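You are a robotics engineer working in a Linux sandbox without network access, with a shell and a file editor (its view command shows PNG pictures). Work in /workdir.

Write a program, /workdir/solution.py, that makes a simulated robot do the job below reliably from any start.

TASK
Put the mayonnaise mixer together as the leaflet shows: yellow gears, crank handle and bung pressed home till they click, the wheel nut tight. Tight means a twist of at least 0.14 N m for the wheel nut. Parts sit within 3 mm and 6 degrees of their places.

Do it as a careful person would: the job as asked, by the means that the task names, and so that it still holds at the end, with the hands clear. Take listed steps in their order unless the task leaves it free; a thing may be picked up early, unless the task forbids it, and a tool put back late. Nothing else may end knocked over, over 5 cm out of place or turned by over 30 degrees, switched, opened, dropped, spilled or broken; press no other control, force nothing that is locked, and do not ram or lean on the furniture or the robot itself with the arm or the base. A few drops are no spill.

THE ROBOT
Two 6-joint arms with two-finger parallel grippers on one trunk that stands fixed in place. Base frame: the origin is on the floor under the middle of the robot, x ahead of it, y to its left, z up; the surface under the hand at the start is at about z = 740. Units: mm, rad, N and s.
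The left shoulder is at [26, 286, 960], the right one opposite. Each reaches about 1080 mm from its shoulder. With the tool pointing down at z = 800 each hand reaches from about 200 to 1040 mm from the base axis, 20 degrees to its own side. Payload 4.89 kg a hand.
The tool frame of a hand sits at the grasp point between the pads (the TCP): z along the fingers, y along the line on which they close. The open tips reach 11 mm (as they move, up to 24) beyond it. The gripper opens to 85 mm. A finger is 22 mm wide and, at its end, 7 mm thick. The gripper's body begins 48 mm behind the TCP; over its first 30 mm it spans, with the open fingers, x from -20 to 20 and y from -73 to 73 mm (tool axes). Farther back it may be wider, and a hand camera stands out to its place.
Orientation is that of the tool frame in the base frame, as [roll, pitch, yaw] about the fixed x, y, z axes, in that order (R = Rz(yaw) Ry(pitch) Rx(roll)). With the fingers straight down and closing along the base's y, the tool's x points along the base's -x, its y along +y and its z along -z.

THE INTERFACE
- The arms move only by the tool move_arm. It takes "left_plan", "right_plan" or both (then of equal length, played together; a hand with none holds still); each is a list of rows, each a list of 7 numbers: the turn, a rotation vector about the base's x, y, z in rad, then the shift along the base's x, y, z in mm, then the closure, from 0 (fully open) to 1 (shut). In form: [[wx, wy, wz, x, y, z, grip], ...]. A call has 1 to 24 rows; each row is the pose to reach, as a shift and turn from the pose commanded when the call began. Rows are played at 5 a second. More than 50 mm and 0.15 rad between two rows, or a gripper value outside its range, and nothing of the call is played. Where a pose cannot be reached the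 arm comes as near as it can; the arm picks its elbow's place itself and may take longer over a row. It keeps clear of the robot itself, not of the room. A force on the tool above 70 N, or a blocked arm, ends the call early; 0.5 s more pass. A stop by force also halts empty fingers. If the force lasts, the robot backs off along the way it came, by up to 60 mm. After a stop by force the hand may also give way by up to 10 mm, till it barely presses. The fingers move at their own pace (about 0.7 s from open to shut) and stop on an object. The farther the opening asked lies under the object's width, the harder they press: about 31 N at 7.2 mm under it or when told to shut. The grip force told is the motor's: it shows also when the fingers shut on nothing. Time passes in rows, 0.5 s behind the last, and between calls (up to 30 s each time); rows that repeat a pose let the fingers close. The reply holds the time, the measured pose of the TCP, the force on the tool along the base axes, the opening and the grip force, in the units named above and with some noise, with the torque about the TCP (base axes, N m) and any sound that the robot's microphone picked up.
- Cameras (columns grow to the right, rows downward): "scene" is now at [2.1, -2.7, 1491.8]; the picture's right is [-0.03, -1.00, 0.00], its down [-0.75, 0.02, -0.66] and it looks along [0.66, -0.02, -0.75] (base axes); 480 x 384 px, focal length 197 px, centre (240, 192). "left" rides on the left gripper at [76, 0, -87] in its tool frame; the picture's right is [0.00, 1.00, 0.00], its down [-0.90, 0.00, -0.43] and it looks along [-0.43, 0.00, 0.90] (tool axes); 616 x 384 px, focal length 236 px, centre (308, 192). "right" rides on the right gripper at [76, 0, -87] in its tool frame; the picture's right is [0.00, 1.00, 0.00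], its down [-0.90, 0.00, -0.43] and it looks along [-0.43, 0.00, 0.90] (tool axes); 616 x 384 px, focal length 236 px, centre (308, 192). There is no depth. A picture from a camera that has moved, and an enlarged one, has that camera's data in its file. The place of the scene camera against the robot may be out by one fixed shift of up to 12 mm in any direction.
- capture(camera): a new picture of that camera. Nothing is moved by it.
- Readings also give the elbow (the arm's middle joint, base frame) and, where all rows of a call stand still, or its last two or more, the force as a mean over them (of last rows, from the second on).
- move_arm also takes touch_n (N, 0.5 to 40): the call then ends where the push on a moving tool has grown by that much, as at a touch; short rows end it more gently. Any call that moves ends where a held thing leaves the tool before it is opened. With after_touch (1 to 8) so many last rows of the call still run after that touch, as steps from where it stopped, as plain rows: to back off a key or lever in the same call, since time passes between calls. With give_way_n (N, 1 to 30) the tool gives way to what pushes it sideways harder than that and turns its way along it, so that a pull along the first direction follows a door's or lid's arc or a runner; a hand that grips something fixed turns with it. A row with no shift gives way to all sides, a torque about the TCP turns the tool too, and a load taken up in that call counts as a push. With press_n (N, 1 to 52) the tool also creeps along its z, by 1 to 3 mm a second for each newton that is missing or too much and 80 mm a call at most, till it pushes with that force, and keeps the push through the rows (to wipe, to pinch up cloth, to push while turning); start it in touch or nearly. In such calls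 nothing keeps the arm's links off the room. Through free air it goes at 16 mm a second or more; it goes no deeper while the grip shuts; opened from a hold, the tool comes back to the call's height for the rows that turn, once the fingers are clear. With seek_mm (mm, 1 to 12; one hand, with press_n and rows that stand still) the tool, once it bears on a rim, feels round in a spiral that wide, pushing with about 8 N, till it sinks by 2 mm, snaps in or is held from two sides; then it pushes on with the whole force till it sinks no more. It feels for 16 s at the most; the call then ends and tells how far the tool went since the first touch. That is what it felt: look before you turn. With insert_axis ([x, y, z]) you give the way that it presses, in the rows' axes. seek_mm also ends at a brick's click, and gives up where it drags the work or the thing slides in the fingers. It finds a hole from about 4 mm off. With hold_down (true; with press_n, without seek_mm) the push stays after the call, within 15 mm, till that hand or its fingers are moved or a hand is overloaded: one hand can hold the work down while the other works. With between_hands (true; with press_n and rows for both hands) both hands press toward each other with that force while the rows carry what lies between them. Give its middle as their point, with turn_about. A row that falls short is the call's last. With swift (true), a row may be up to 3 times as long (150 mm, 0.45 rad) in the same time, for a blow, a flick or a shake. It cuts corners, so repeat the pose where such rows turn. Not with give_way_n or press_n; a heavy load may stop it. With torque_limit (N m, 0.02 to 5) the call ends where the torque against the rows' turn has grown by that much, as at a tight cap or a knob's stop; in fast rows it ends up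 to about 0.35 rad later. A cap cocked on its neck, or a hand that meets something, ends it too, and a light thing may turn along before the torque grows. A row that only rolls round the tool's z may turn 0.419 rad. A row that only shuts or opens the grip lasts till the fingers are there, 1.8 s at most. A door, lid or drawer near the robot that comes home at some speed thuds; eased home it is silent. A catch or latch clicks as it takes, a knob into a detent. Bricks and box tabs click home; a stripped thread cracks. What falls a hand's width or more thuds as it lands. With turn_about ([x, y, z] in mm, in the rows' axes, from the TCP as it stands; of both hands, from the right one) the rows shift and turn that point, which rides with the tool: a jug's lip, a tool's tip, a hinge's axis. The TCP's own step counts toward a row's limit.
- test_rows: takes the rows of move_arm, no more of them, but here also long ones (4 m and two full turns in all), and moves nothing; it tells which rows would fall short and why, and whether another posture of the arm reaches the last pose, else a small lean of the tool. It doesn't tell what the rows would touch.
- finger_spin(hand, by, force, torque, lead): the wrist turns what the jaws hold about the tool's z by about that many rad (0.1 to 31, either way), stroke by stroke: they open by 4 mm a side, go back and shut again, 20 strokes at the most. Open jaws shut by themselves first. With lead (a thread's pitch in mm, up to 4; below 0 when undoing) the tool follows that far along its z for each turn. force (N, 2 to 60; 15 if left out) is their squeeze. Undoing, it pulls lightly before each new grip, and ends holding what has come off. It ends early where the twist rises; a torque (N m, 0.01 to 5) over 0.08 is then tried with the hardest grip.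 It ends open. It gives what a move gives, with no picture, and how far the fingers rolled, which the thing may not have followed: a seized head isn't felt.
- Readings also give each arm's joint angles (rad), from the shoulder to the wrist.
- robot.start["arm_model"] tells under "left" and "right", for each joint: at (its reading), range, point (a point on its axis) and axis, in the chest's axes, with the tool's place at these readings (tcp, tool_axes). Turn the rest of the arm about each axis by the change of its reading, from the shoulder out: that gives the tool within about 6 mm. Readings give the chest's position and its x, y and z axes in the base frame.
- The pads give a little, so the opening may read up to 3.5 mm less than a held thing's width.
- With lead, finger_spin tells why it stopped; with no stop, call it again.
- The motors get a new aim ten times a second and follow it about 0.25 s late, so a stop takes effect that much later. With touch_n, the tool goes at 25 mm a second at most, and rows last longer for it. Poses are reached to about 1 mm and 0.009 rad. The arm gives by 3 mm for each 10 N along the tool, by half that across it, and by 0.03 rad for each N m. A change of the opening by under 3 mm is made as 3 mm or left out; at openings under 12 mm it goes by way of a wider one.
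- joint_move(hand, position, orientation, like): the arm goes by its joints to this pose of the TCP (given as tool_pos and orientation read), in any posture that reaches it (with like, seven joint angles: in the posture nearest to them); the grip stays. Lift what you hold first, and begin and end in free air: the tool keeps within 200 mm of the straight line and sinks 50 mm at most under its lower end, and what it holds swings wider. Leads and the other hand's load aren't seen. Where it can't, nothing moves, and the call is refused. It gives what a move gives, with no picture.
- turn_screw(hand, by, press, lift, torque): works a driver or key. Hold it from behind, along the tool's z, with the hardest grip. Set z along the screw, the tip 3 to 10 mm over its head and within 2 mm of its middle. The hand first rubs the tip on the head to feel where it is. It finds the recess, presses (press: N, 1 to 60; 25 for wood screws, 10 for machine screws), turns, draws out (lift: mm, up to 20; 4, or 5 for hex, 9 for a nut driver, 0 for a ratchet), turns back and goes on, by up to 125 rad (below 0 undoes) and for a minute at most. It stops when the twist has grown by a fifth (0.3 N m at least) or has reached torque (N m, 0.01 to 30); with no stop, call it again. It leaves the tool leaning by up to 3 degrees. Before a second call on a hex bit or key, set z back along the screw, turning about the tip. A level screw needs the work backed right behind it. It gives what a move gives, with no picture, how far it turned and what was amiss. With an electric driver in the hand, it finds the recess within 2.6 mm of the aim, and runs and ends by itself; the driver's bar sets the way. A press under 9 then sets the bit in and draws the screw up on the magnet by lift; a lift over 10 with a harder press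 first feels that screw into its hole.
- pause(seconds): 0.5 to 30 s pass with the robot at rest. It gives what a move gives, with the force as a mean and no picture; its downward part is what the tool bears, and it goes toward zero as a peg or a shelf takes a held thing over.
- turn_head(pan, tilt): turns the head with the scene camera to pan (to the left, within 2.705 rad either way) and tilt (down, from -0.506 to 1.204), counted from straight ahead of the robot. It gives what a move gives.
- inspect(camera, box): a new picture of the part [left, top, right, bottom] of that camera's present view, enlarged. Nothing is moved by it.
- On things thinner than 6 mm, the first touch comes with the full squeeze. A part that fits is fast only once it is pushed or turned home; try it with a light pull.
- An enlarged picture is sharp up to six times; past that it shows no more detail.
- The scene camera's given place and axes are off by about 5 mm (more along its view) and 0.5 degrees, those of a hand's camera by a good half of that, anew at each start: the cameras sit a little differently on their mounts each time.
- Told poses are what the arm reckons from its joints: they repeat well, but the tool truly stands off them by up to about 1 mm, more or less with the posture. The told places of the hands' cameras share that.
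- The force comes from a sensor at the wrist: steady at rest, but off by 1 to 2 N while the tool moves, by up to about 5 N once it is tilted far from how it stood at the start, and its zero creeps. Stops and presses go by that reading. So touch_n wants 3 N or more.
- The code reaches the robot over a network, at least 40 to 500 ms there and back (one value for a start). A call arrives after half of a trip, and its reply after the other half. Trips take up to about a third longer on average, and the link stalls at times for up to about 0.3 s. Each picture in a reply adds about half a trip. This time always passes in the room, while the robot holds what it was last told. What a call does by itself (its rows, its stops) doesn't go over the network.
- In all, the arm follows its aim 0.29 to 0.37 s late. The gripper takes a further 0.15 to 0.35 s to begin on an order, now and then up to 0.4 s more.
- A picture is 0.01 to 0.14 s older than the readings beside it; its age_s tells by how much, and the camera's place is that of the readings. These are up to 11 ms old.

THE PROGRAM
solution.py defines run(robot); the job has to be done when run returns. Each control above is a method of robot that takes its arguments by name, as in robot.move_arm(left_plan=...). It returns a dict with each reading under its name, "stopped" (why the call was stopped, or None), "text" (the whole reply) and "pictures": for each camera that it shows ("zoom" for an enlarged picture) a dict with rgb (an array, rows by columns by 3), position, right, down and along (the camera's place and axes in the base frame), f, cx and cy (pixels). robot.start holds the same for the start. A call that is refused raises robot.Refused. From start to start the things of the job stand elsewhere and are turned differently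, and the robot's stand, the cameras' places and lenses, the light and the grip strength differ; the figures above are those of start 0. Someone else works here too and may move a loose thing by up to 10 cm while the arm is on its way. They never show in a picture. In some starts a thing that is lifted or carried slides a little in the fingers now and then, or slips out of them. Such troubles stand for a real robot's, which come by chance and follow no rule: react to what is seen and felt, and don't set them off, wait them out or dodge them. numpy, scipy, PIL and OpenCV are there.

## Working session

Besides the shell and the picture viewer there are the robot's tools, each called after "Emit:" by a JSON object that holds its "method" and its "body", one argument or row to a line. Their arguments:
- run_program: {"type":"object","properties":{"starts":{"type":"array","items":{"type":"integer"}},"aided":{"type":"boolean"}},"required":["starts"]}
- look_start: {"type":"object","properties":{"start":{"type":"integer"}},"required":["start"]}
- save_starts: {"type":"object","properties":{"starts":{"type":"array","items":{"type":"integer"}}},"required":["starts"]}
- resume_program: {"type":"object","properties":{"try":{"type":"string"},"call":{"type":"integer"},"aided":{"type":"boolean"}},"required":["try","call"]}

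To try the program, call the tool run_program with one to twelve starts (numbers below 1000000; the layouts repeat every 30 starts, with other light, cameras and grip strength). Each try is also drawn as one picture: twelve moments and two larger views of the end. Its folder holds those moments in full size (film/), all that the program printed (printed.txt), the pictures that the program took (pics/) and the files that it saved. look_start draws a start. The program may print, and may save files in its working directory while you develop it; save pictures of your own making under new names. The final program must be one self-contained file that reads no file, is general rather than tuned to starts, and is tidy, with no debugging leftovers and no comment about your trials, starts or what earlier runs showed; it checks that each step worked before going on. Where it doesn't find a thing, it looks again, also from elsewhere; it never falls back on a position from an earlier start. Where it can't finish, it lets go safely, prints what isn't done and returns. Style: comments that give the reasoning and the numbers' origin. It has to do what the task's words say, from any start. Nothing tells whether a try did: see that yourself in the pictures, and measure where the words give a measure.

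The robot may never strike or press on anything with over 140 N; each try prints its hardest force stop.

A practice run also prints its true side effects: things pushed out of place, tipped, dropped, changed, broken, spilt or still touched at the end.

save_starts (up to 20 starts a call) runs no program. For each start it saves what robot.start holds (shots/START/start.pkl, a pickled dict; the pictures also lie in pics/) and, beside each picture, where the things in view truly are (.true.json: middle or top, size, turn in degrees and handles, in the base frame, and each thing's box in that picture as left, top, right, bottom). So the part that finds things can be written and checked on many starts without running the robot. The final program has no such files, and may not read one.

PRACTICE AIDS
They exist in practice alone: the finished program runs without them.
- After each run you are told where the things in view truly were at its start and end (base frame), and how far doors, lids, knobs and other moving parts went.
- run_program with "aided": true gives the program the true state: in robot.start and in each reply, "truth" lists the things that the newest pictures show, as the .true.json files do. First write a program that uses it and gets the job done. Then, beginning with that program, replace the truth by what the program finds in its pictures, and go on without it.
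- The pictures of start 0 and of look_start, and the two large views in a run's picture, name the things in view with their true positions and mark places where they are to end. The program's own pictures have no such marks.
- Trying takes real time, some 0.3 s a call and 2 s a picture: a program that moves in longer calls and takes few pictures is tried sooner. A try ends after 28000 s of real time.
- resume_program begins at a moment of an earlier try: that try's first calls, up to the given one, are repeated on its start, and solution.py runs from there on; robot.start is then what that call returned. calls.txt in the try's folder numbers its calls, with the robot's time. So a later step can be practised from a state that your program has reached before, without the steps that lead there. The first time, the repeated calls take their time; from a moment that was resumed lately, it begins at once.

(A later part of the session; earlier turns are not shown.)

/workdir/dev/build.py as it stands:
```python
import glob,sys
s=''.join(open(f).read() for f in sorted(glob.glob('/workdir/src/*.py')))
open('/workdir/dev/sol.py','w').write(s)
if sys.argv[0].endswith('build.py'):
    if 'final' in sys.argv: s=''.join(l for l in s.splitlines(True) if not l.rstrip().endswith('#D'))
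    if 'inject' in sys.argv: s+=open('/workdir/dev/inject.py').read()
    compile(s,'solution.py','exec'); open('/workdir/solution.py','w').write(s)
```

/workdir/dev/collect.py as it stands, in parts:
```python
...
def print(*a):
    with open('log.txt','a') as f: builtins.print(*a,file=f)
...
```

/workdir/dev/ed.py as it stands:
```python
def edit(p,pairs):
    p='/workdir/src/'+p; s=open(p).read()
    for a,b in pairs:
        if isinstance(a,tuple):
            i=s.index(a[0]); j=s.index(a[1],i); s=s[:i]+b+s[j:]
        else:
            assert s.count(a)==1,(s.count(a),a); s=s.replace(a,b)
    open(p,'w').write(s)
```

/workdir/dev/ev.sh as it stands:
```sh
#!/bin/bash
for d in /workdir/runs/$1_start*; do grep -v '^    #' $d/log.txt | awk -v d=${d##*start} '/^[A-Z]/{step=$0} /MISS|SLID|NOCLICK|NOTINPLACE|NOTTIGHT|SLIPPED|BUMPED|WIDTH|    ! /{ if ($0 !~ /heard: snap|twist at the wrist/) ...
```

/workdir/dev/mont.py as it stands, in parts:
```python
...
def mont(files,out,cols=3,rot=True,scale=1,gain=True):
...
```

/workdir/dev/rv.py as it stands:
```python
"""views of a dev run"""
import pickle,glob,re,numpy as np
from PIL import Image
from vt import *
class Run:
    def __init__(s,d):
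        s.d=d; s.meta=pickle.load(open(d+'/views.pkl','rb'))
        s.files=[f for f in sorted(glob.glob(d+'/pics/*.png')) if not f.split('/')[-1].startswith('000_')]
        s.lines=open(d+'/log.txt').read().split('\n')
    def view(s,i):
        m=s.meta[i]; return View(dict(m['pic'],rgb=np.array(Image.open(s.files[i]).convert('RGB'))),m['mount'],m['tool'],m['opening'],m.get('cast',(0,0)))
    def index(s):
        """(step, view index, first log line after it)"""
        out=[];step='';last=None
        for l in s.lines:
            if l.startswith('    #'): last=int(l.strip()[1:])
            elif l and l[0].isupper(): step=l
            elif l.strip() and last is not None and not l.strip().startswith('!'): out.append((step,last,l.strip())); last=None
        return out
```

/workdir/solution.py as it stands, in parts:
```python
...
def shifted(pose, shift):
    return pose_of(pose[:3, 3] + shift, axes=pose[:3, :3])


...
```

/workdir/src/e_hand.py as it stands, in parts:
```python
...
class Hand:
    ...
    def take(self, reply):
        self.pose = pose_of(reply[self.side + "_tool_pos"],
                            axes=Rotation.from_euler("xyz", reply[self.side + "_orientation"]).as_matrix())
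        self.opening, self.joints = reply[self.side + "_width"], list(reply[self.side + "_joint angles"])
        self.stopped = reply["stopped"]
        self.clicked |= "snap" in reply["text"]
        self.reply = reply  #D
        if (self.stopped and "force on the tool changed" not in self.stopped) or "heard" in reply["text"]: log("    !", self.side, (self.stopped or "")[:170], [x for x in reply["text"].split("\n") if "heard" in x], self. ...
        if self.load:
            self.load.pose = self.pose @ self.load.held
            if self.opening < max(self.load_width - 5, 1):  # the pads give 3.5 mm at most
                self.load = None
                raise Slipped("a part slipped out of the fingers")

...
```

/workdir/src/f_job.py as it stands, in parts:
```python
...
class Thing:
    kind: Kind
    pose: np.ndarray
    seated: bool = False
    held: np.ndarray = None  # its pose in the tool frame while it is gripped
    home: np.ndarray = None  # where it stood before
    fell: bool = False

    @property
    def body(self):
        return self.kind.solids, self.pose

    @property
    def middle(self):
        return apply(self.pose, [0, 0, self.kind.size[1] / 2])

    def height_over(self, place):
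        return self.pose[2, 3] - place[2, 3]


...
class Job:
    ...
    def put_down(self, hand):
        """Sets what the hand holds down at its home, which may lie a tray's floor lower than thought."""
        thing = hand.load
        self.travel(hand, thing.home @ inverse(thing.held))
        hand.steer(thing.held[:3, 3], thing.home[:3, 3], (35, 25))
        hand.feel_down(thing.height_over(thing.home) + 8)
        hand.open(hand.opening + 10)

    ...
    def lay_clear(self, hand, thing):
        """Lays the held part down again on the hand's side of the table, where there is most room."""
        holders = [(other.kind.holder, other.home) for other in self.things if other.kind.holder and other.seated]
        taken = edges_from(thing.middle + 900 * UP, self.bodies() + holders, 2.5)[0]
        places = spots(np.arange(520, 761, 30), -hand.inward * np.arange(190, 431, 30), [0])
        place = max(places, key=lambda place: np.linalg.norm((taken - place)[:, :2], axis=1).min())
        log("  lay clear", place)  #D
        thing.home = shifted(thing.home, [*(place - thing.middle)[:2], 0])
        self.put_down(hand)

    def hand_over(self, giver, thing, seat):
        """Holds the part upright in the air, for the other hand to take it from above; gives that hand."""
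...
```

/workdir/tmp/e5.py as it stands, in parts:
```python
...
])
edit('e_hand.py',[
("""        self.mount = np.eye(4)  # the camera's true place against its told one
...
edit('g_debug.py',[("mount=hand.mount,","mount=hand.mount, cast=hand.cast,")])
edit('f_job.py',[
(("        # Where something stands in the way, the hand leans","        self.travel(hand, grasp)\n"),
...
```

```bash
cd /workdir && cp keep/sol_028_final.py solution.py; for d in runs/031_*; do echo "== $d"; sed -n '/^CRANK WHEEL/,/^CRANK HANDLE/p' $d/log.txt | grep -E "INJECT|finds|room|foot|lay clear|BUMP|WIDTH|confirm|pre |touch|SLIP|    !" | grep -v "twist at" | cut -c1-150; done
```

```text
== runs/031_start15
  confirm crank wheel 0.69 [ 0.38 -0.93 -0.  ] -87.1 [0.52 0.62]
  INJECT move crank wheel [ 706.64 -175.11] [ 753.48 -210.04] 41 14.787618775897233 0.0
  confirm crank wheel 0.03 [10.27 -6.38  0.  ] -81.7 [-0.22 -0.19]
  finds crank wheel [(0.95, array([ 754., -209.])), (0.28, array([ 729., -210.])), (0.19, array([ 767., -191.]))]
  confirm crank wheel 0.72 [-0.21 -0.9  -0.  ] -85.8 [0.53 0.65]
  room [0.]
  foot 64.1 [ 754.1 -209.4  763.8] -0.02
  lay clear [ 520. -430.    0.]
  SLIPPED [ 520.6 -429.9  779.3]
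  confirm crank wheel 0.1 [  0.13 -10.06   0.  ] -142.6 [-0.12 -0.06]
    ! right  ['heard: thud, thud'] [ 460.2 -429.4 1120.6] 85.2 t 446.3
  finds crank wheel [(0.97, array([ 462., -448.])), (0.32, array([ 472., -429.]))]
  finds crank wheel [(0.57, array([ 461., -448.])), (0.29, array([ 460., -432.]))]
  room [51.06]
  pre 0.69 [ 0.07 -0.18] -71.8 heading -0.9 off [-0.09 -0.29  0.05]
  touch crank wheel 0.3 [-0.1, 0.0, 0.9]
  confirm wheel nut 0.46 [ 0.57 -1.59  0.  ] -0.0 
  INJECT move wheel nut [ 710.41 -255.53] [ 809.6  -254.85] 131 9.124895984584896 1.2217304763960306
  SLIPPED [ 710.27 -255.31  768.3 ]
  confirm wheel nut 0.0 [ 0.05  0.28 -0.  ] 0.0 
  finds wheel nut [(0.7, array([ 654., -216.])), (0.46, array([ 567., -349.])), (0.46, array([ 558., -137.]))]
  finds wheel nut [(0.66, array([ 571., -259.])), (0.66, array([ 576., -337.])), (0.66, array([ 570., -231.]))]
  finds wheel nut [(0.56, array([ 653., -217.])), (0.41, array([ 864., -224.])), (0.39, array([739., -53.]))]
  room [24.71]
  pre 0.75 [-0.15 -0.11] 45.0 heading -0.0 off [ 0.14  0.12 -0.38]
  touch wheel nut 0.9 [-1.4, -0.4, 1.0]
== runs/031_start16
  confirm crank wheel 0.71 [0.6  0.08 0.  ] -86.0 [0.52 0.65]
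  INJECT move crank wheel [ 601.03 -294.23] [ 649.24 -318.73] 16 14.006250719508717 0.0
  confirm crank wheel 0.04 [1.17 9.46 0.  ] -85.7 [-0.24 -0.22]
  finds crank wheel [(0.92, array([ 649., -318.])), (0.24, array([ 634., -313.])), (0.23, array([ 629., -333.]))]
  confirm crank wheel 0.72 [ 0.91 -0.04  0.  ] -69.2 [0.57 0.65]
  room [0.]
  foot 64.0 [ 649.9 -318.   763.1] -0.06
  lay clear [ 520. -340.    0.]
  confirm crank wheel 0.72 [-0.83  0.55 -0.  ] -69.0 [0.58 0.65]
  room [25.64]
  pre 0.65 [ 0.28 -0.13] -69.0 heading -0.85 off [-0.16  0.16 -0.5 ]
  touch crank wheel 0.6 [0.0, 0.7, 0.7]
  confirm wheel nut 0.63 [ 2.7  -3.89 -0.  ] -0.0 
  INJECT move wheel nut [ 606.21 -374.58] [ 680.06 -360.51] 16 9.124895947871096 0.3490658503988659
  confirm wheel nut 0.0 [0.75 0.93 0.  ] -0.0 
  finds wheel nut [(0.79, array([ 680., -360.])), (0.49, array([ 703., -386.])), (0.39, array([ 451., -259.]))]
  confirm wheel nut 0.39 [ 0.81 -0.59 -0.  ] -0.0 
  room [7.7]
  pre 0.76 [0.09 0.31] -0.0 heading 0.27 off [-0.19  0.54 -0.03]
  touch wheel nut -0.1 [0.3, 0.2, 1.3]
== runs/031_start17
  confirm crank wheel 0.7 [ 0.42 -0.65 -0.  ] -85.0 [0.52 0.64]
  INJECT move crank wheel [ 588.46 -255.94] [ 644.  -303.9] 70 8.489284050252163 0.0
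  confirm crank wheel 0.01 [11.17 -8.56  0.  ] -81.5 [-0.27 -0.25]
  finds crank wheel [(0.94, array([ 644., -303.])), (0.24, array([ 618., -301.]))]
  confirm crank wheel 0.69 [ 0.13 -0.99  0.  ] -95.1 [0.53 0.63]
  room [0.]
  foot 63.6 [ 644.3 -304.5  762.9] 0.07
  lay clear [ 520. -280.    0.]
  confirm crank wheel 0.71 [ 0.02 -0.37 -0.  ] -95.0 [0.53 0.65]
  room [26.08]
  pre 0.63 [ 0.4  -0.42] -95.2 heading 1.13 off [-0.15 -0.56  0.  ]
  touch crank wheel 0.4 [-0.2, -0.1, 0.2]
  confirm wheel nut 0.41 [-1.44 -0.78 -0.  ] -0.0 
  INJECT move wheel nut [ 595.73 -335.89] [ 668.8  -311.97] 69 9.124895943170259 0.3490658503988659
  confirm wheel nut 0.0 [ 3.39 -1.69  0.  ] -0.0 
  finds wheel nut [(0.72, array([ 668., -311.])), (0.38, array([ 462., -424.])), (0.34, array([ 740., -304.]))]
  confirm wheel nut 0.45 [ 0.58 -0.39 -0.  ] -0.0 
  room [10.97]
  pre 0.78 [0.25 0.05] 0.0 heading 0.35 off [-0.31  0.13  0.08]
  touch wheel nut 0.1 [0.7, -0.4, 0.7]
== runs/031_start18
  confirm crank wheel 0.71 [0.17 0.51 0.  ] -93.0 [0.53 0.64]
  INJECT move crank wheel [ 597.2  -182.98] [ 653.1  -241.61] 16 3.1646586004313804 0.0
  confirm crank wheel 0.0 [-0.66 -1.66  0.  ] -92.9 [-0.29 -0.26]
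  finds crank wheel [(0.93, array([ 652., -242.])), (0.34, array([ 653., -257.])), (0.23, array([ 627., -245.]))]
  confirm crank wheel 0.7 [1.02 0.29 0.  ] -98.2 [0.53 0.64]
  room [0.]
  foot 64.0 [ 653.1 -241.3  763.6] 0.01
  lay clear [ 520. -220.    0.]
  confirm crank wheel 0.72 [-0.55 -0.33  0.  ] -98.3 [0.53 0.65]
  room [26.32]
  pre 0.66 [ 0.25 -0.39] -98.4 heading 1.34 off [ 0.46 -0.55  0.2 ]
  touch crank wheel 0.3 [0.3, -0.6, 1.4]
  confirm wheel nut 0.42 [ 1.13  2.51 -0.  ] 0.0 
  INJECT move wheel nut [ 593.21 -263.45] [ 671.4  -260.23] 32 9.12489598936088 0.3490658503988659
  confirm wheel nut 0.0 [ 0.88 -0.59  0.  ] 0.0 
  finds wheel nut [(0.69, array([ 671., -261.])), (0.37, array([ 699., -300.])), (0.37, array([ 447., -334.]))]
  confirm wheel nut 0.4 [ 0.58  0.39 -0.  ] -0.0 
  room [7.19]
  pre 0.75 [-0.12  0.08] -0.0 heading 0.17 off [-0.13  0.58 -0.32]
  touch wheel nut 0.0 [0.4, 0.2, 0.8]
== runs/031_start21
  confirm crank wheel 0.72 [ 0.14 -0.3   0.  ] -88.2 [0.53 0.65]
  INJECT move crank wheel [ 594.04 -267.88] [ 648.34 -332.05] 50 7.666541835913237 0.17453292519943295
  confirm crank wheel 0.0 [ 0.02  0.43 -0.  ] -89.1 [-0.29 -0.26]
  finds crank wheel [(0.97, array([ 649., -331.])), (0.2, array([ 624., -334.]))]
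  confirm crank wheel 0.73 [ 0.31 -0.62  0.  ] -85.2 [0.57 0.66]
  room [0.]
  foot 64.1 [ 649.6 -331.9  763.2] 0.19
  lay clear [ 520. -310.    0.]
  confirm crank wheel 0.71 [-0.18  0.24  0.  ] -85.2 [0.56 0.65]
  room [26.28]
  pre 0.68 [-0.06  0.22] -85.1 heading -1.14 off [0.19 0.02 0.1 ]
  touch crank wheel 0.7 [-0.5, 0.6, 1.6]
  confirm wheel nut 0.45 [-0.18  1.46 -0.  ] -0.0 
  INJECT move wheel nut [ 595.79 -347.89] [ 683.8  -352.55] 41 8.362361404155923 1.2217304763960306
  confirm wheel nut 0.0 [-0.2   2.53 -0.  ] -0.0 
  finds wheel nut [(0.68, array([ 684., -351.])), (0.34, array([ 451., -240.])), (0.3, array([ 749., -339.]))]
  confirm wheel nut 0.5 [ 0.2  -0.74 -0.  ] 0.0 
  room [7.45]
  pre 0.61 [-0.64  0.23] 0.0 heading 1.05 off [0.13 0.53 0.28]
  touch wheel nut 0.1 [-0.4, 0.2, 1.1]
== runs/031_start24
  confirm crank wheel 0.65 [ 1.01 -0.57 -0.  ] -80.9 [0.49 0.58]
  INJECT move crank wheel [ 587.74 -138.89] [ 652.74 -171.67] 28 3.1646585342842855 0.17453292519943295
  confirm crank wheel 0.0 [-0.72  4.35  0.  ] -80.8 [-0.29 -0.25]
  finds crank wheel [(0.88, array([ 652., -170.]))]
  confirm crank wheel 0.69 [ 1.42 -0.54 -0.  ] -87.7 [0.51 0.62]
  room [0.]
  foot 63.9 [ 653.9 -170.6  763.7] 0.15
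  lay clear [ 760. -430.    0.]
  confirm crank wheel 0.72 [-0.22  0.31  0.  ] -87.8 [0.54 0.65]
  room [72.62]
  pre 0.63 [0.53 0.07] -87.7 heading -1.19 off [-0.27  0.03  0.2 ]
  touch crank wheel 0.1 [-0.2, 0.8, 2.8]
  confirm wheel nut 0.38 [ 0.87 -7.04  0.  ] -0.0 
  INJECT move wheel nut [ 600.6  -217.52] [ 657.78 -147.11] 31 4.330029623542146 0.3490658503988659
  confirm wheel nut 0.01 [-0.14  0.52 -0.  ] -0.0 
  finds wheel nut [(0.64, array([ 655., -145.])), (0.4, array([ 742., -171.])), (0.39, array([ 713., -230.]))]
  confirm wheel nut 0.43 [ 2.34 -0.82  0.  ] -0.0 
  room [4.77]
  pre 0.63 [ 0.19 -0.58] -0.0 heading 0.35 off [ 0.31 -0.59  0.48]
  touch wheel nut -0.0 [0.2, 0.5, 1.4]
```

```bash
cd /workdir && sed -n '/lay clear/,/room/p' runs/031_start15/log.txt | cut -c1-200; python - <<'E'
import sys; sys.path.insert(0,'/workdir/dev')
from rv import *
r=Run('runs/031_start15')
k=[i for i,l in enumerate(r.lines) if 'SLIPPED' in l][0]
i=int([l for l in r.lines[k:] if l.startswith('    #')][0].strip()[1:])
print(i,[ (r.meta[j]['opening'],r.meta[j]['tool'][:3,3]) for j in (i-1,i,i+1)])
mont([r.files[j] for j in (i-1,i,i+1)],'tmp/m.png',3,scale=0.7)
E
```

```text
  lay clear [ 520. -430.    0.]
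  SLIPPED [ 520.6 -429.9  779.3]
    #74
  confirm crank wheel 0.1 [  0.13 -10.06   0.  ] -142.6 [-0.12 -0.06]
    ! right  ['heard: thud, thud'] [ 460.2 -429.4 1120.6] 85.2 t 446.3
  cast right [-0.05  0.04]
    #75
    #76
    #77
    #78
    #79
    #80
    #81
  finds crank wheel [(0.97, array([ 462., -448.])), (0.32, array([ 472., -429.]))]
  finds crank wheel [(0.57, array([ 461., -448.])), (0.29, array([ 460., -432.]))]
    #82
    #83
  measure crank wheel [(0.73, 0), (0.25, 159), (0.25, 160)] [ 462.51 -448.4   750.85] [ 461.98 -447.88  755.  ]
  room [51.06]
74 [(40.3, array([ 754.4, -208.9,  867.4])), (58.8, array([ 520.5, -430.3,  867.5])), (85.2, array([ 460.2, -429.4, 1120.6]))]
```

View /workdir/tmp/m.png

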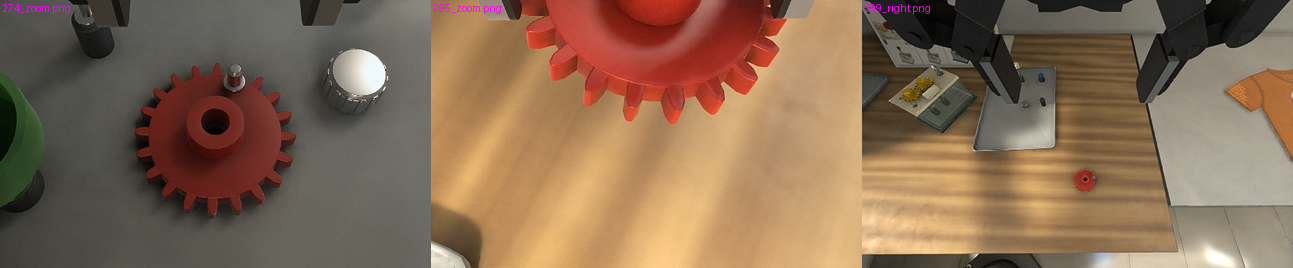

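```bash
cd /workdir && python - <<'E'
import sys; sys.path.insert(0,'dev')
from ed import edit
edit('e_hand.py',[("            if self.opening < max(self.load_width - 5, 1):  # the pads give 3.5 mm at most\n",
"            if self.opening < self.load_width / 3:  # empty fingers shut; on a part that slides they close only a little\n")])
edit('f_job.py',[("""        thing.home = shifted(thing.home, [*(place - thing.middle)[:2], 0])
        self.put_down(hand)
""","""        thing.home = shifted(thing.home, [*(place - thing.middle)[:2], 0])
        self.put_down(hand)
        thing.fell = True  # it may not stay as it was laid
"""),
("    fell: bool = False\n","    fell: bool = False       # whether it may be lying\n"),
("    seated: bool = False\n    held","    seated: bool = False     # whether it is part of the mixer\n    held")])
E
python dev/build.py final && python dev/lint.py; cp solution.py keep/sol_032_final.py; python dev/build.py
```

```text
unused def run
unused arg edges eye
unused arg edges gap
undefined set()
```

Emit:
{"method": "run_program", "body": {
  "starts": [45,46,47,48,49,50,51,52,53,54,55,56]
}}

```text
start 45: the program ran to its end; ended at 1143 s after 517 calls; force stops 0; side effects: none; picture: runs/032_start45/film.png
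truly, at the start (base frame, mm): mixer jar middle [704.0, 3.0, 786.0], turned -27.0 degrees; mixer beater middle [607.0, 484.0, 795.0], turned -100.0 degrees; mixer beater middle [590.0, 385.0, 795.0], turned -100.0 degrees; mixer lid middle [754.0, 396.0, 768.0], turned -100.0 degrees; crank wheel middle [707.0, -176.0, 755.0], turned -87.0 degrees; oil dripper middle [816.0, -161.0, 775.0], turned -87.0 degrees; dripper needle middle [820.0, -231.0, 784.0], turned -87.0 degrees; small gear middle [602.0, -181.0, 755.0], turned -87.0 degrees; small gear middle [607.0, -281.0, 755.0], turned -87.0 degrees; wheel nut middle [711.0, -256.0, 751.0], turned -87.0 degrees; crank handle middle [713.0, -316.0, 760.0], turned -87.0 degrees; lid bung middle [823.0, -301.0, 758.0], turned -87.0 degrees; gear tray middle [715.0, -236.0, 753.0], turned -87.0 degrees; whisk tray middle [695.0, 407.0, 751.0], turned -100.0 degrees; mixer leaflet middle [987.0, 53.0, 873.0], turned -90.0 degrees
truly, at the end (base frame, mm): mixer jar middle [704.0, 3.0, 786.0], turned -27.0 degrees; mixer beater middle [712.0, -1.0, 807.0], turned -116.0 degrees; mixer beater middle [674.0, 18.0, 807.0], turned -116.0 degrees; mixer lid middle [704.0, 3.0, 850.0], turned -27.0 degrees; crank wheel middle [757.0, -24.0, 853.0], turned -25.0 degrees; oil dripper middle [668.0, 53.0, 859.0], turned -59.0 degrees; dripper needle middle [669.0, 53.0, 874.0], turned -90.0 degrees; small gear middle [712.0, -1.0, 854.0], turned -92.0 degrees; small gear middle [674.0, 18.0, 854.0], turned -78.0 degrees; wheel nut middle [757.0, -24.0, 871.0], turned -90.0 degrees; crank handle middle [778.0, -34.0, 870.0], turned -81.0 degrees; lid bung middle [643.0, 3.0, 844.0], turned -29.0 degrees; whisk tray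 middle [695.0, 407.0, 751.0], turned -100.0 degrees

start 46: the program ran to its end; ended at 798 s after 363 calls; force stops 0; side effects: none; picture: runs/032_start46/film.png
truly, at the start (base frame, mm): mixer jar middle [616.0, -54.0, 786.0], turned -87.0 degrees; mixer beater middle [502.0, 336.0, 795.0], turned -95.0 degrees; mixer beater middle [493.0, 237.0, 795.0], turned -95.0 degrees; mixer lid middle [656.0, 262.0, 768.0], turned -95.0 degrees; crank wheel middle [601.0, -294.0, 755.0], turned -86.0 degrees; oil dripper middle [710.0, -277.0, 775.0], turned -86.0 degrees; dripper needle middle [715.0, -347.0, 784.0], turned -86.0 degrees; small gear middle [497.0, -301.0, 755.0], turned -86.0 degrees; small gear middle [503.0, -401.0, 755.0], turned -86.0 degrees; wheel nut middle [607.0, -374.0, 751.0], turned -86.0 degrees; crank handle middle [610.0, -434.0, 760.0], turned -86.0 degrees; lid bung middle [720.0, -417.0, 758.0], turned -86.0 degrees; gear tray middle [610.0, -354.0, 753.0], turned -86.0 degrees; whisk tray middle [596.0, 267.0, 751.0], turned -95.0 degrees; mixer leaflet middle [887.0, -47.0, 873.0], turned -90.0 degrees
truly, at the end (base frame, mm): mixer jar middle [616.0, -54.0, 786.0], turned -87.0 degrees; mixer beater middle [616.0, -62.0, 807.0], turned -176.0 degrees; mixer beater middle [614.0, -20.0, 807.0], turned -86.0 degrees; mixer lid middle [615.0, -53.0, 850.0], turned -87.0 degrees; crank wheel middle [619.0, -112.0, 853.0], turned -85.0 degrees; oil dripper middle [639.0, 3.0, 859.0], turned -65.0 degrees; dripper needle middle [639.0, 3.0, 874.0], turned -88.0 degrees; small gear middle [614.0, -20.0, 854.0], turned -86.0 degrees; small gear middle [616.0, -62.0, 854.0], turned -151.0 degrees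; wheel nut middle [619.0, -112.0, 871.0], turned -87.0 degrees; crank handle middle [620.0, -135.0, 870.0], turned 54.0 degrees; lid bung middle [584.0, 0.0, 844.0], turned -92.0 degrees; gear tray middle [610.0, -354.0, 753.0], turned -86.0 degrees; whisk tray middle [596.0, 267.0, 751.0], turned -95.0 degrees

start 47: the program ran to its end; ended at 785 s after 384 calls; force stops 0; side effects: none; picture: runs/032_start47/film.png
truly, at the start (base frame, mm): mixer jar middle [636.0, -61.0, 786.0], turned -151.0 degrees; mixer beater middle [511.0, 395.0, 795.0], turned -97.0 degrees; mixer beater middle [500.0, 296.0, 795.0], turned -97.0 degrees; mixer lid middle [663.0, 317.0, 768.0], turned -97.0 degrees; crank wheel middle [589.0, -256.0, 755.0], turned -85.0 degrees; oil dripper middle [698.0, -236.0, 775.0], turned -85.0 degrees; dripper needle middle [704.0, -306.0, 784.0], turned -85.0 degrees; small gear middle [485.0, -265.0, 755.0], turned -85.0 degrees; small gear middle [493.0, -364.0, 755.0], turned -85.0 degrees; wheel nut middle [596.0, -335.0, 751.0], turned -85.0 degrees; crank handle middle [601.0, -395.0, 760.0], turned -85.0 degrees; lid bung middle [710.0, -376.0, 758.0], turned -85.0 degrees; mixer leaflet middle [890.0, 14.0, 873.0], turned -90.0 degrees; whisk tray middle [604.0, 324.0, 751.0], turned -97.0 degrees; gear tray middle [599.0, -315.0, 753.0], turned -85.0 degrees
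truly, at the end (base frame, mm): mixer jar middle [636.0, -61.0, 786.0], turned -151.0 degrees; mixer beater middle [666.0, -45.0, 807.0], turned -61.0 degrees; mixer beater middle [629.0, -65.0, 807.0], turned -62.0 degrees; mixer lid middle [636.0, -61.0, 850.0], turned -151.0 degrees; crank wheel middle [584.0, -90.0, 853.0], turned -150.0 degrees; oil dripper middle [698.0, -60.0, 859.0], turned -67.0 degrees; dripper needle middle [698.0, -60.0, 874.0], turned -86.0 degrees; small gear middle [666.0, -45.0, 854.0], turned -73.0 degrees; small gear middle [629.0, -65.0, 854.0], turned -62.0 degrees; wheel nut middle [584.0, -90.0, 871.0], turned -86.0 degrees; crank handle middle [564.0, -101.0, 870.0], turned -16.0 degrees; lid bung middle [671.0, -10.0, 844.0], turned 24.0 degrees; whisk tray middle [604.0, 324.0, 751.0], turned -97.0 degrees; gear tray middle [599.0, -315.0, 753.0], turned -85.0 degrees

start 48: the program ran to its end; ended at 830 s after 386 calls; force stops 0; side effects: none; picture: runs/032_start48/film.png
truly, at the start (base frame, mm): mixer jar middle [593.0, 91.0, 786.0], turned 109.0 degrees; mixer beater middle [508.0, 461.0, 795.0], turned -102.0 degrees; mixer beater middle [487.0, 363.0, 795.0], turned -102.0 degrees; mixer lid middle [652.0, 369.0, 768.0], turned -102.0 degrees; crank wheel middle [598.0, -183.0, 755.0], turned -93.0 degrees; oil dripper middle [708.0, -179.0, 775.0], turned -93.0 degrees; dripper needle middle [705.0, -249.0, 784.0], turned -93.0 degrees; small gear middle [493.0, -178.0, 755.0], turned -93.0 degrees; small gear middle [488.0, -278.0, 755.0], turned -93.0 degrees; wheel nut middle [594.0, -263.0, 751.0], turned -93.0 degrees; crank handle middle [591.0, -323.0, 760.0], turned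 -93.0 degrees; lid bung middle [701.0, -319.0, 758.0], turned -93.0 degrees; gear tray middle [600.0, -243.0, 753.0], turned -93.0 degrees; whisk tray middle [593.0, 382.0, 751.0], turned -102.0 degrees; mixer leaflet middle [894.0, 94.0, 873.0], turned -90.0 degrees
truly, at the end (base frame, mm): mixer jar middle [593.0, 91.0, 786.0], turned 109.0 degrees; mixer beater middle [590.0, 99.0, 807.0], turned -160.0 degrees; mixer beater middle [605.0, 59.0, 807.0], turned -69.0 degrees; mixer lid middle [593.0, 91.0, 850.0], turned 109.0 degrees; crank wheel middle [573.0, 147.0, 853.0], turned 108.0 degrees; oil dripper middle [584.0, 30.0, 859.0], turned -113.0 degrees; dripper needle middle [584.0, 30.0, 874.0], turned -94.0 degrees; small gear middle [590.0, 99.0, 854.0], turned -161.0 degrees; small gear middle [605.0, 59.0, 854.0], turned -96.0 degrees; wheel nut middle [573.0, 147.0, 871.0], turned -94.0 degrees; crank handle middle [566.0, 169.0, 870.0], turned 163.0 degrees; lid bung middle [637.0, 49.0, 844.0], turned -139.0 degrees; whisk tray middle [593.0, 382.0, 751.0], turned -102.0 degrees; gear tray middle [600.0, -244.0, 753.0], turned -93.0 degrees

start 49: the program ran to its end; ended at 841 s after 380 calls; force stops 0; side effects: none; picture: runs/032_start49/film.png
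truly, at the start (base frame, mm): mixer jar middle [740.0, 1.0, 786.0], turned 104.0 degrees; mixer beater middle [550.0, 374.0, 795.0], turned -86.0 degrees; mixer beater middle [556.0, 274.0, 795.0], turned -86.0 degrees; mixer lid middle [714.0, 324.0, 768.0], turned -86.0 degrees; crank wheel middle [648.0, -199.0, 755.0], turned -91.0 degrees; oil dripper middle [758.0, -191.0, 775.0], turned -91.0 degrees; dripper needle middle [757.0, -261.0, 784.0], turned -91.0 degrees; small gear middle [543.0, -198.0, 755.0], turned -91.0 degrees; small gear middle [541.0, -298.0, 755.0], turned -91.0 degrees; wheel nut middle [647.0, -279.0, 751.0], turned -91.0 degrees; crank handle middle [646.0, -339.0, 760.0], turned -91.0 degrees; lid bung middle [756.0, -331.0, 758.0], turned -91.0 degrees; gear tray middle [652.0, -260.0, 753.0], turned -91.0 degrees; whisk tray middle [654.0, 321.0, 751.0], turned -86.0 degrees
truly, at the end (base frame, mm): mixer jar middle [740.0, 2.0, 786.0], turned 104.0 degrees; mixer beater middle [749.0, -32.0, 807.0], turned -77.0 degrees; mixer beater middle [738.0, 9.0, 807.0], turned -76.0 degrees; mixer lid middle [740.0, 2.0, 850.0], turned 104.0 degrees; crank wheel middle [726.0, 59.0, 853.0], turned 104.0 degrees; oil dripper middle [726.0, -58.0, 859.0], turned -116.0 degrees; dripper needle middle [725.0, -58.0, 874.0], turned -92.0 degrees; small gear middle [738.0, 9.0, 854.0], turned -167.0 degrees; small gear middle [749.0, -32.0, 854.0], turned -102.0 degrees; wheel nut middle [726.0, 59.0, 871.0], turned -89.0 degrees; crank handle middle [720.0, 82.0, 870.0], turned -129.0 degrees; lid bung middle [781.0, -45.0, 844.0], turned -82.0 degrees; whisk tray middle [654.0, 321.0, 751.0], turned -86.0 degrees; gear tray middle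 [652.0, -260.0, 753.0], turned -91.0 degrees

start 50: the program ran to its end; ended at 787 s after 385 calls; force stops 0; side effects: none; picture: runs/032_start50/film.png
truly, at the start (base frame, mm): mixer jar middle [728.0, 29.0, 786.0], turned -32.0 degrees; mixer beater middle [616.0, 432.0, 795.0], turned -103.0 degrees; mixer beater middle [594.0, 335.0, 795.0], turned -103.0 degrees; mixer lid middle [759.0, 338.0, 768.0], turned -103.0 degrees; crank wheel middle [701.0, -171.0, 755.0], turned -93.0 degrees; oil dripper middle [811.0, -166.0, 775.0], turned -93.0 degrees; dripper needle middle [808.0, -236.0, 784.0], turned -93.0 degrees; small gear middle [596.0, -166.0, 755.0], turned -93.0 degrees; small gear middle [591.0, -266.0, 755.0], turned -93.0 degrees; wheel nut middle [697.0, -251.0, 751.0], turned -93.0 degrees; crank handle middle [694.0, -311.0, 760.0], turned -93.0 degrees; lid bung middle [805.0, -306.0, 758.0], turned -93.0 degrees; whisk tray middle [700.0, 352.0, 751.0], turned -103.0 degrees; gear tray middle [703.0, -231.0, 753.0], turned -93.0 degrees
truly, at the end (base frame, mm): mixer jar middle [728.0, 29.0, 786.0], turned -32.0 degrees; mixer beater middle [700.0, 47.0, 807.0], turned -121.0 degrees; mixer beater middle [735.0, 24.0, 807.0], turned -123.0 degrees; mixer lid middle [728.0, 29.0, 850.0], turned -32.0 degrees; crank wheel middle [777.0, -3.0, 853.0], turned -32.0 degrees; oil dripper middle [696.0, 82.0, 859.0], turned -119.0 degrees; dripper needle middle [696.0, 82.0, 874.0], turned -95.0 degrees; small gear middle [735.0, 24.0, 854.0], turned -122.0 degrees; small gear middle [699.0, 47.0, 854.0], turned -84.0 degrees; wheel nut middle [778.0, -3.0, 871.0], turned -88.0 degrees; crank handle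 middle [797.0, -15.0, 870.0], turned -158.0 degrees; lid bung middle [666.0, 34.0, 844.0], turned -100.0 degrees; whisk tray middle [700.0, 352.0, 751.0], turned -103.0 degrees

start 51: the program ran to its end; ended at 753 s after 370 calls; force stops 0; side effects: none; picture: runs/032_start51/film.png
truly, at the start (base frame, mm): mixer jar middle [698.0, -47.0, 786.0], turned -91.0 degrees; mixer beater middle [562.0, 416.0, 795.0], turned -78.0 degrees; mixer beater middle [583.0, 318.0, 795.0], turned -78.0 degrees; mixer lid middle [731.0, 390.0, 768.0], turned -78.0 degrees; crank wheel middle [594.0, -267.0, 755.0], turned -88.0 degrees; oil dripper middle [703.0, -254.0, 775.0], turned -88.0 degrees; dripper needle middle [705.0, -324.0, 784.0], turned -88.0 degrees; small gear middle [489.0, -270.0, 755.0], turned -88.0 degrees; small gear middle [491.0, -370.0, 755.0], turned -88.0 degrees; wheel nut middle [596.0, -347.0, 751.0], turned -88.0 degrees; crank handle middle [598.0, -407.0, 760.0], turned -88.0 degrees; lid bung middle [707.0, -394.0, 758.0], turned -88.0 degrees; gear tray middle [600.0, -327.0, 753.0], turned -88.0 degrees; whisk tray middle [672.0, 377.0, 751.0], turned -78.0 degrees
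truly, at the end (base frame, mm): mixer jar middle [699.0, -47.0, 786.0], turned -91.0 degrees; mixer beater middle [699.0, -14.0, 807.0], turned -90.0 degrees; mixer beater middle [699.0, -55.0, 807.0], turned -2.0 degrees; mixer lid middle [698.0, -47.0, 850.0], turned -91.0 degrees; crank wheel middle [698.0, -106.0, 853.0], turned -91.0 degrees; oil dripper middle [727.0, 8.0, 859.0], turned -64.0 degrees; dripper needle middle [727.0, 7.0, 874.0], turned -84.0 degrees; small gear middle [699.0, -55.0, 854.0], turned -154.0 degrees; small gear middle [699.0, -14.0, 854.0], turned -91.0 degrees; wheel nut middle [698.0, -106.0, 871.0], turned -78.0 degrees; crank handle middle [697.0, -129.0, 870.0], turned 41.0 degrees; lid bung middle [671.0, 8.0, 844.0], turned -94.0 degrees; gear tray middle [600.0, -327.0, 753.0], turned -88.0 degrees; whisk tray middle [672.0, 377.0, 751.0], turned -78.0 degrees

start 52: the program ran to its end; ended at 782 s after 376 calls; force stops 0; side effects: none; picture: runs/032_start52/film.png
truly, at the start (base frame, mm): mixer jar middle [641.0, 51.0, 786.0], turned 90.0 degrees; mixer beater middle [564.0, 447.0, 795.0], turned -92.0 degrees; mixer beater middle [561.0, 347.0, 795.0], turned -92.0 degrees; mixer lid middle [722.0, 381.0, 768.0], turned -92.0 degrees; crank wheel middle [587.0, -262.0, 755.0], turned -82.0 degrees; oil dripper middle [694.0, -236.0, 775.0], turned -82.0 degrees; dripper needle middle [705.0, -306.0, 784.0], turned -82.0 degrees; small gear middle [483.0, -278.0, 755.0], turned -82.0 degrees; small gear middle [498.0, -377.0, 755.0], turned -82.0 degrees; wheel nut middle [599.0, -341.0, 751.0], turned -82.0 degrees; crank handle middle [608.0, -401.0, 760.0], turned -82.0 degrees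; lid bung middle [715.0, -375.0, 758.0], turned -82.0 degrees; whisk tray middle [662.0, 383.0, 751.0], turned -92.0 degrees; gear tray middle [601.0, -321.0, 753.0], turned -82.0 degrees; mixer leaflet middle [895.0, 19.0, 873.0], turned -91.0 degrees
truly, at the end (base frame, mm): mixer jar middle [642.0, 51.0, 786.0], turned 90.0 degrees; mixer beater middle [641.0, 17.0, 807.0], turned -91.0 degrees; mixer beater middle [641.0, 59.0, 807.0], turned 179.0 degrees; mixer lid middle [642.0, 52.0, 850.0], turned 90.0 degrees; crank wheel middle [642.0, 110.0, 853.0], turned 87.0 degrees; oil dripper middle [614.0, -3.0, 859.0], turned -62.0 degrees; dripper needle middle [614.0, -3.0, 874.0], turned -77.0 degrees; small gear middle [641.0, 17.0, 854.0], turned -90.0 degrees; small gear middle [641.0, 59.0, 854.0], turned -154.0 degrees; wheel nut middle [642.0, 111.0, 871.0], turned -77.0 degrees; crank handle middle [643.0, 133.0, 870.0], turned 48.0 degrees; lid bung middle [670.0, -4.0, 844.0], turned -92.0 degrees; gear tray middle [601.0, -321.0, 753.0], turned -82.0 degrees; whisk tray middle [662.0, 383.0, 751.0], turned -92.0 degrees

start 53: the program ran to its end; ended at 748 s after 368 calls; force stops 0; side effects: none; picture: runs/032_start53/film.png
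truly, at the start (base frame, mm): mixer jar middle [667.0, 176.0, 786.0], turned -46.0 degrees; mixer beater middle [541.0, 510.0, 795.0], turned -94.0 degrees; mixer beater middle [534.0, 410.0, 795.0], turned -94.0 degrees; mixer lid middle [696.0, 438.0, 768.0], turned -94.0 degrees; crank wheel middle [658.0, -136.0, 755.0], turned -89.0 degrees; oil dripper middle [768.0, -124.0, 775.0], turned -89.0 degrees; dripper needle middle [769.0, -194.0, 784.0], turned -89.0 degrees; small gear middle [553.0, -138.0, 755.0], turned -89.0 degrees; small gear middle [555.0, -238.0, 755.0], turned -89.0 degrees; wheel nut middle [660.0, -216.0, 751.0], turned -89.0 degrees; crank handle middle [661.0, -276.0, 760.0], turned -89.0 degrees; lid bung middle [771.0, -264.0, 758.0], turned -89.0 degrees; whisk tray middle [637.0, 443.0, 751.0], turned -94.0 degrees; gear tray middle [664.0, -196.0, 753.0], turned -89.0 degrees; mixer leaflet middle [937.0, 103.0, 873.0], turned -90.0 degrees
truly, at the end (base frame, mm): mixer jar middle [667.0, 177.0, 786.0], turned -45.0 degrees; mixer beater middle [672.0, 171.0, 807.0], turned -136.0 degrees; mixer beater middle [643.0, 201.0, 807.0], turned -135.0 degrees; mixer lid middle [667.0, 176.0, 850.0], turned -45.0 degrees; crank wheel middle [708.0, 135.0, 853.0], turned -43.0 degrees; oil dripper middle [647.0, 236.0, 859.0], turned -64.0 degrees; dripper needle middle [648.0, 235.0, 874.0], turned -89.0 degrees; small gear middle [672.0, 171.0, 854.0], turned -135.0 degrees; small gear middle [643.0, 201.0, 854.0], turned -97.0 degrees; wheel nut middle [708.0, 135.0, 871.0], turned -89.0 degrees; crank handle middle [725.0, 119.0, 870.0], turned -133.0 degrees; lid bung middle [608.0, 196.0, 844.0], turned -44.0 degrees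; whisk tray middle [637.0, 443.0, 751.0], turned -94.0 degrees

start 54: the program ran to its end; ended at 767 s after 396 calls; force stops 0; side effects: none; picture: runs/032_start54/film.png
truly, at the start (base frame, mm): mixer jar middle [557.0, 64.0, 786.0], turned 18.0 degrees; mixer beater middle [540.0, 469.0, 795.0], turned -78.0 degrees; mixer beater middle [561.0, 371.0, 795.0], turned -78.0 degrees; mixer lid middle [709.0, 443.0, 768.0], turned -78.0 degrees; crank wheel middle [589.0, -138.0, 755.0], turned -81.0 degrees; oil dripper middle [696.0, -111.0, 775.0], turned -81.0 degrees; dripper needle middle [707.0, -180.0, 784.0], turned -81.0 degrees; small gear middle [485.0, -155.0, 755.0], turned -81.0 degrees; small gear middle [501.0, -254.0, 755.0], turned -81.0 degrees; wheel nut middle [601.0, -217.0, 751.0], turned -81.0 degrees; crank handle middle [611.0, -277.0, 760.0], turned -81.0 degrees; lid bung middle [718.0, -249.0, 758.0], turned -81.0 degrees; gear tray middle [603.0, -197.0, 753.0], turned -81.0 degrees; whisk tray middle [650.0, 431.0, 751.0], turned -78.0 degrees; mixer leaflet middle [896.0, 47.0, 873.0], turned -90.0 degrees
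truly, at the end (base frame, mm): mixer jar middle [557.0, 64.0, 786.0], turned 18.0 degrees; mixer beater middle [524.0, 54.0, 807.0], turned -72.0 degrees; mixer beater middle [564.0, 67.0, 807.0], turned -71.0 degrees; mixer lid middle [557.0, 64.0, 850.0], turned 18.0 degrees; crank wheel middle [613.0, 83.0, 853.0], turned 16.0 degrees; oil dripper middle [496.0, 73.0, 859.0], turned -61.0 degrees; dripper needle middle [495.0, 73.0, 874.0], turned -82.0 degrees; small gear middle [564.0, 67.0, 854.0], turned -69.0 degrees; small gear middle [524.0, 54.0, 854.0], turned -85.0 degrees; wheel nut middle [613.0, 83.0, 871.0], turned -82.0 degrees; crank handle middle [635.0, 89.0, 870.0], turned -65.0 degrees; lid bung middle [514.0, 20.0, 844.0], turned 13.0 degrees; whisk tray middle [650.0, 431.0, 751.0], turned -78.0 degrees; gear tray middle [603.0, -197.0, 753.0], turned -81.0 degrees

start 55: the program ran to its end; ended at 961 s after 397 calls; force stops 0; side effects: none; picture: runs/032_start55/film.png
truly, at the start (base frame, mm): mixer jar middle [710.0, -45.0, 786.0], turned 123.0 degrees; mixer beater middle [574.0, 442.0, 795.0], turned -95.0 degrees; mixer beater middle [565.0, 342.0, 795.0], turned -95.0 degrees; mixer lid middle [728.0, 368.0, 768.0], turned -95.0 degrees; crank wheel middle [662.0, -256.0, 755.0], turned -90.0 degrees; oil dripper middle [772.0, -247.0, 775.0], turned -90.0 degrees; dripper needle middle [772.0, -317.0, 784.0], turned -90.0 degrees; small gear middle [557.0, -256.0, 755.0], turned -90.0 degrees; small gear middle [556.0, -356.0, 755.0], turned -90.0 degrees; wheel nut middle [661.0, -336.0, 751.0], turned -90.0 degrees; crank handle middle [661.0, -396.0, 760.0], turned -90.0 degrees; lid bung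 middle [771.0, -387.0, 758.0], turned -90.0 degrees; gear tray middle [667.0, -316.0, 753.0], turned -90.0 degrees; whisk tray middle [669.0, 373.0, 751.0], turned -95.0 degrees; mixer leaflet middle [937.0, 3.0, 873.0], turned -90.0 degrees
truly, at the end (base frame, mm): mixer jar middle [711.0, -45.0, 786.0], turned 123.0 degrees; mixer beater middle [729.0, -74.0, 807.0], turned -59.0 degrees; mixer beater middle [707.0, -38.0, 807.0], turned -148.0 degrees; mixer lid middle [711.0, -45.0, 850.0], turned 123.0 degrees; crank wheel middle [679.0, 4.0, 853.0], turned 121.0 degrees; oil dripper middle [717.0, -107.0, 859.0], turned -68.0 degrees; dripper needle middle [716.0, -107.0, 874.0], turned -93.0 degrees; small gear middle [729.0, -74.0, 854.0], turned -84.0 degrees; small gear middle [707.0, -38.0, 854.0], turned -147.0 degrees; wheel nut middle [679.0, 4.0, 871.0], turned -88.0 degrees; crank handle middle [667.0, 24.0, 870.0], turned 172.0 degrees; lid bung middle [764.0, -77.0, 844.0], turned -62.0 degrees; whisk tray middle [669.0, 373.0, 751.0], turned -95.0 degrees; gear tray middle [667.0, -316.0, 753.0], turned -90.0 degrees

start 56: the program ran to its end; ended at 817 s after 394 calls; force stops 0; side effects: none; picture: runs/032_start56/film.png
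truly, at the start (base frame, mm): mixer jar middle [668.0, 18.0, 786.0], turned -142.0 degrees; mixer beater middle [602.0, 362.0, 795.0], turned -82.0 degrees; mixer beater middle [615.0, 263.0, 795.0], turned -82.0 degrees; mixer lid middle [768.0, 325.0, 768.0], turned -82.0 degrees; crank wheel middle [645.0, -288.0, 755.0], turned -91.0 degrees; oil dripper middle [755.0, -280.0, 775.0], turned -91.0 degrees; dripper needle middle [753.0, -350.0, 784.0], turned -91.0 degrees; small gear middle [540.0, -285.0, 755.0], turned -91.0 degrees; small gear middle [537.0, -385.0, 755.0], turned -91.0 degrees; wheel nut middle [643.0, -368.0, 751.0], turned -91.0 degrees; crank handle middle [641.0, -428.0, 760.0], turned -91.0 degrees; whisk tray middle [709.0, 317.0, 751.0], turned -82.0 degrees; gear tray middle [648.0, -348.0, 753.0], turned -91.0 degrees
truly, at the end (base frame, mm): mixer jar middle [668.0, 18.0, 786.0], turned -142.0 degrees; mixer beater middle [695.0, 39.0, 807.0], turned -54.0 degrees; mixer beater middle [661.0, 13.0, 807.0], turned -53.0 degrees; mixer lid middle [668.0, 18.0, 850.0], turned -142.0 degrees; crank wheel middle [622.0, -18.0, 853.0], turned -143.0 degrees; oil dripper middle [729.0, 29.0, 859.0], turned -119.0 degrees; dripper needle middle [729.0, 29.0, 874.0], turned -89.0 degrees; small gear middle [695.0, 39.0, 854.0], turned -91.0 degrees; small gear middle [661.0, 13.0, 854.0], turned -52.0 degrees; wheel nut middle [621.0, -18.0, 871.0], turned -85.0 degrees; crank handle middle [603.0, -31.0, 870.0], turned -109.0 degrees; lid bung middle [695.0, 74.0, 844.0], turned -28.0 degrees; gear tray middle [648.0, -348.0, 753.0], turned -91.0 degrees; whisk tray middle [709.0, 317.0, 751.0], turned -82.0 degrees
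```

```bash
cd /workdir; cp keep/sol_032_final.py solution.py; dev/ev.sh 032 | cut -c1-170
```

```text
45 FIRST BEATER:  grip 0.55 0.64 [ 0.02 -0.07  0.01 -0.03 -0.04 -0.68] [ 0.23  0.32 -1.61 -0.22 -0.86 -4.2 ] SLID
45 LID:  grip 0.81 0.91 [-0.04 -0.69  1.15  1.46 -0.09  0.29] [-0.05  0.2   3.54  0.09  0.95  0.04] SLID
45 SECOND GEAR:  grip 0.41 0.58 [-0.04 -0.27 -0.   -0.19 -0.01  0.75] [-0.1  -0.36  0.09 -0.04 -0.   -8.46] SLID
45 CRANK WHEEL:  pre 0.27 [-0.74  2.34] -88.3 heading -1.19 off [2.24 0.59 0.41]
45 CRANK WHEEL:  pre 0.31 [0.61 2.31] -87.9 heading -1.89 off [ 2.61 -0.44  0.71]
45 CRANK WHEEL:    ! right stopped in row 1 (right hand): the held thing left the tool; the commanded pose is now the measured one [] [ 761.6 -427.7  770.8] 37.6 t 603.1
45 CRANK WHEEL:    ! right stopped in row 8 (right hand): the held thing left the tool; the commanded pose is now the measured one ['heard: thud'] [ 519.6 -430.1  927.2] 
45 CRANK WHEEL:  SLIPPED [ 519.85 -430.21  907.66]
45 CRANK WHEEL:  confirm crank wheel 0.07 [-3.94 -4.82 -0.  ] -86.0 [-0.15 -0.12]
47 FIRST BEATER:  grip 0.32 0.68 [-0.22 -0.25 -0.01  0.21 -0.   -0.21] [ 1.09 -0.19 11.97  0.26  0.66  1.53] SLID
49 DRIPPER:  MISS
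51 FIRST GEAR:  grip 0.44 0.62 [ 0.05 -0.11  0.   -0.07  0.02  0.08] [ -0.01  -0.15   0.28   0.03   0.24 -11.09] SLID
52 FIRST BEATER:  grip 0.6 0.73 [-0.09 -0.17 -0.01  0.07  0.09  0.64] [-0.4  -0.17 -1.23  0.04 -0.66  6.58] SLID
52 LID:  grip 0.52 0.74 [ 1.43  0.43  0.22 -0.29  0.19  1.25] [ 0.63 -1.07  2.75  0.02 -0.55 -0.25] SLID
52 WHEEL NUT:  grip 0.64 0.77 [ 1.09  0.13  0.04 -0.03  0.01 -0.  ] [ 0.06  0.04  1.99 -0.05 -0.72 -0.  ] SLID
53 CRANK WHEEL:  grip 0.44 0.62 [ 0.19  0.24  0.03 -0.06  0.08  1.67] [-0.54  0.3   1.48 -0.05  0.35  3.17] SLID
54 FIRST GEAR:  grip 0.42 0.63 [-0.25  0.15 -0.01 -0.    0.02  0.02] [-0.37  0.17  0.22 -0.07  0.23 -5.9 ] SLID
54 CRANK HANDLE:  grip 0.27 0.73 [-0.15  0.09 -0.    0.01 -0.02  0.  ] [-0.06  0.08 -2.15 -0.02  0.31 -0.  ] SLID
54 DRIPPER:  MISS
54 DRIPPER:  MISS
54 DRIPPER:  MISS
56 SECOND BEATER:  grip 0.43 0.58 [ 0.11 -0.18  0.    0.11  0.05  0.14] [ 0.69 -0.16 -1.21  0.19 -0.42 -7.14] SLID
```

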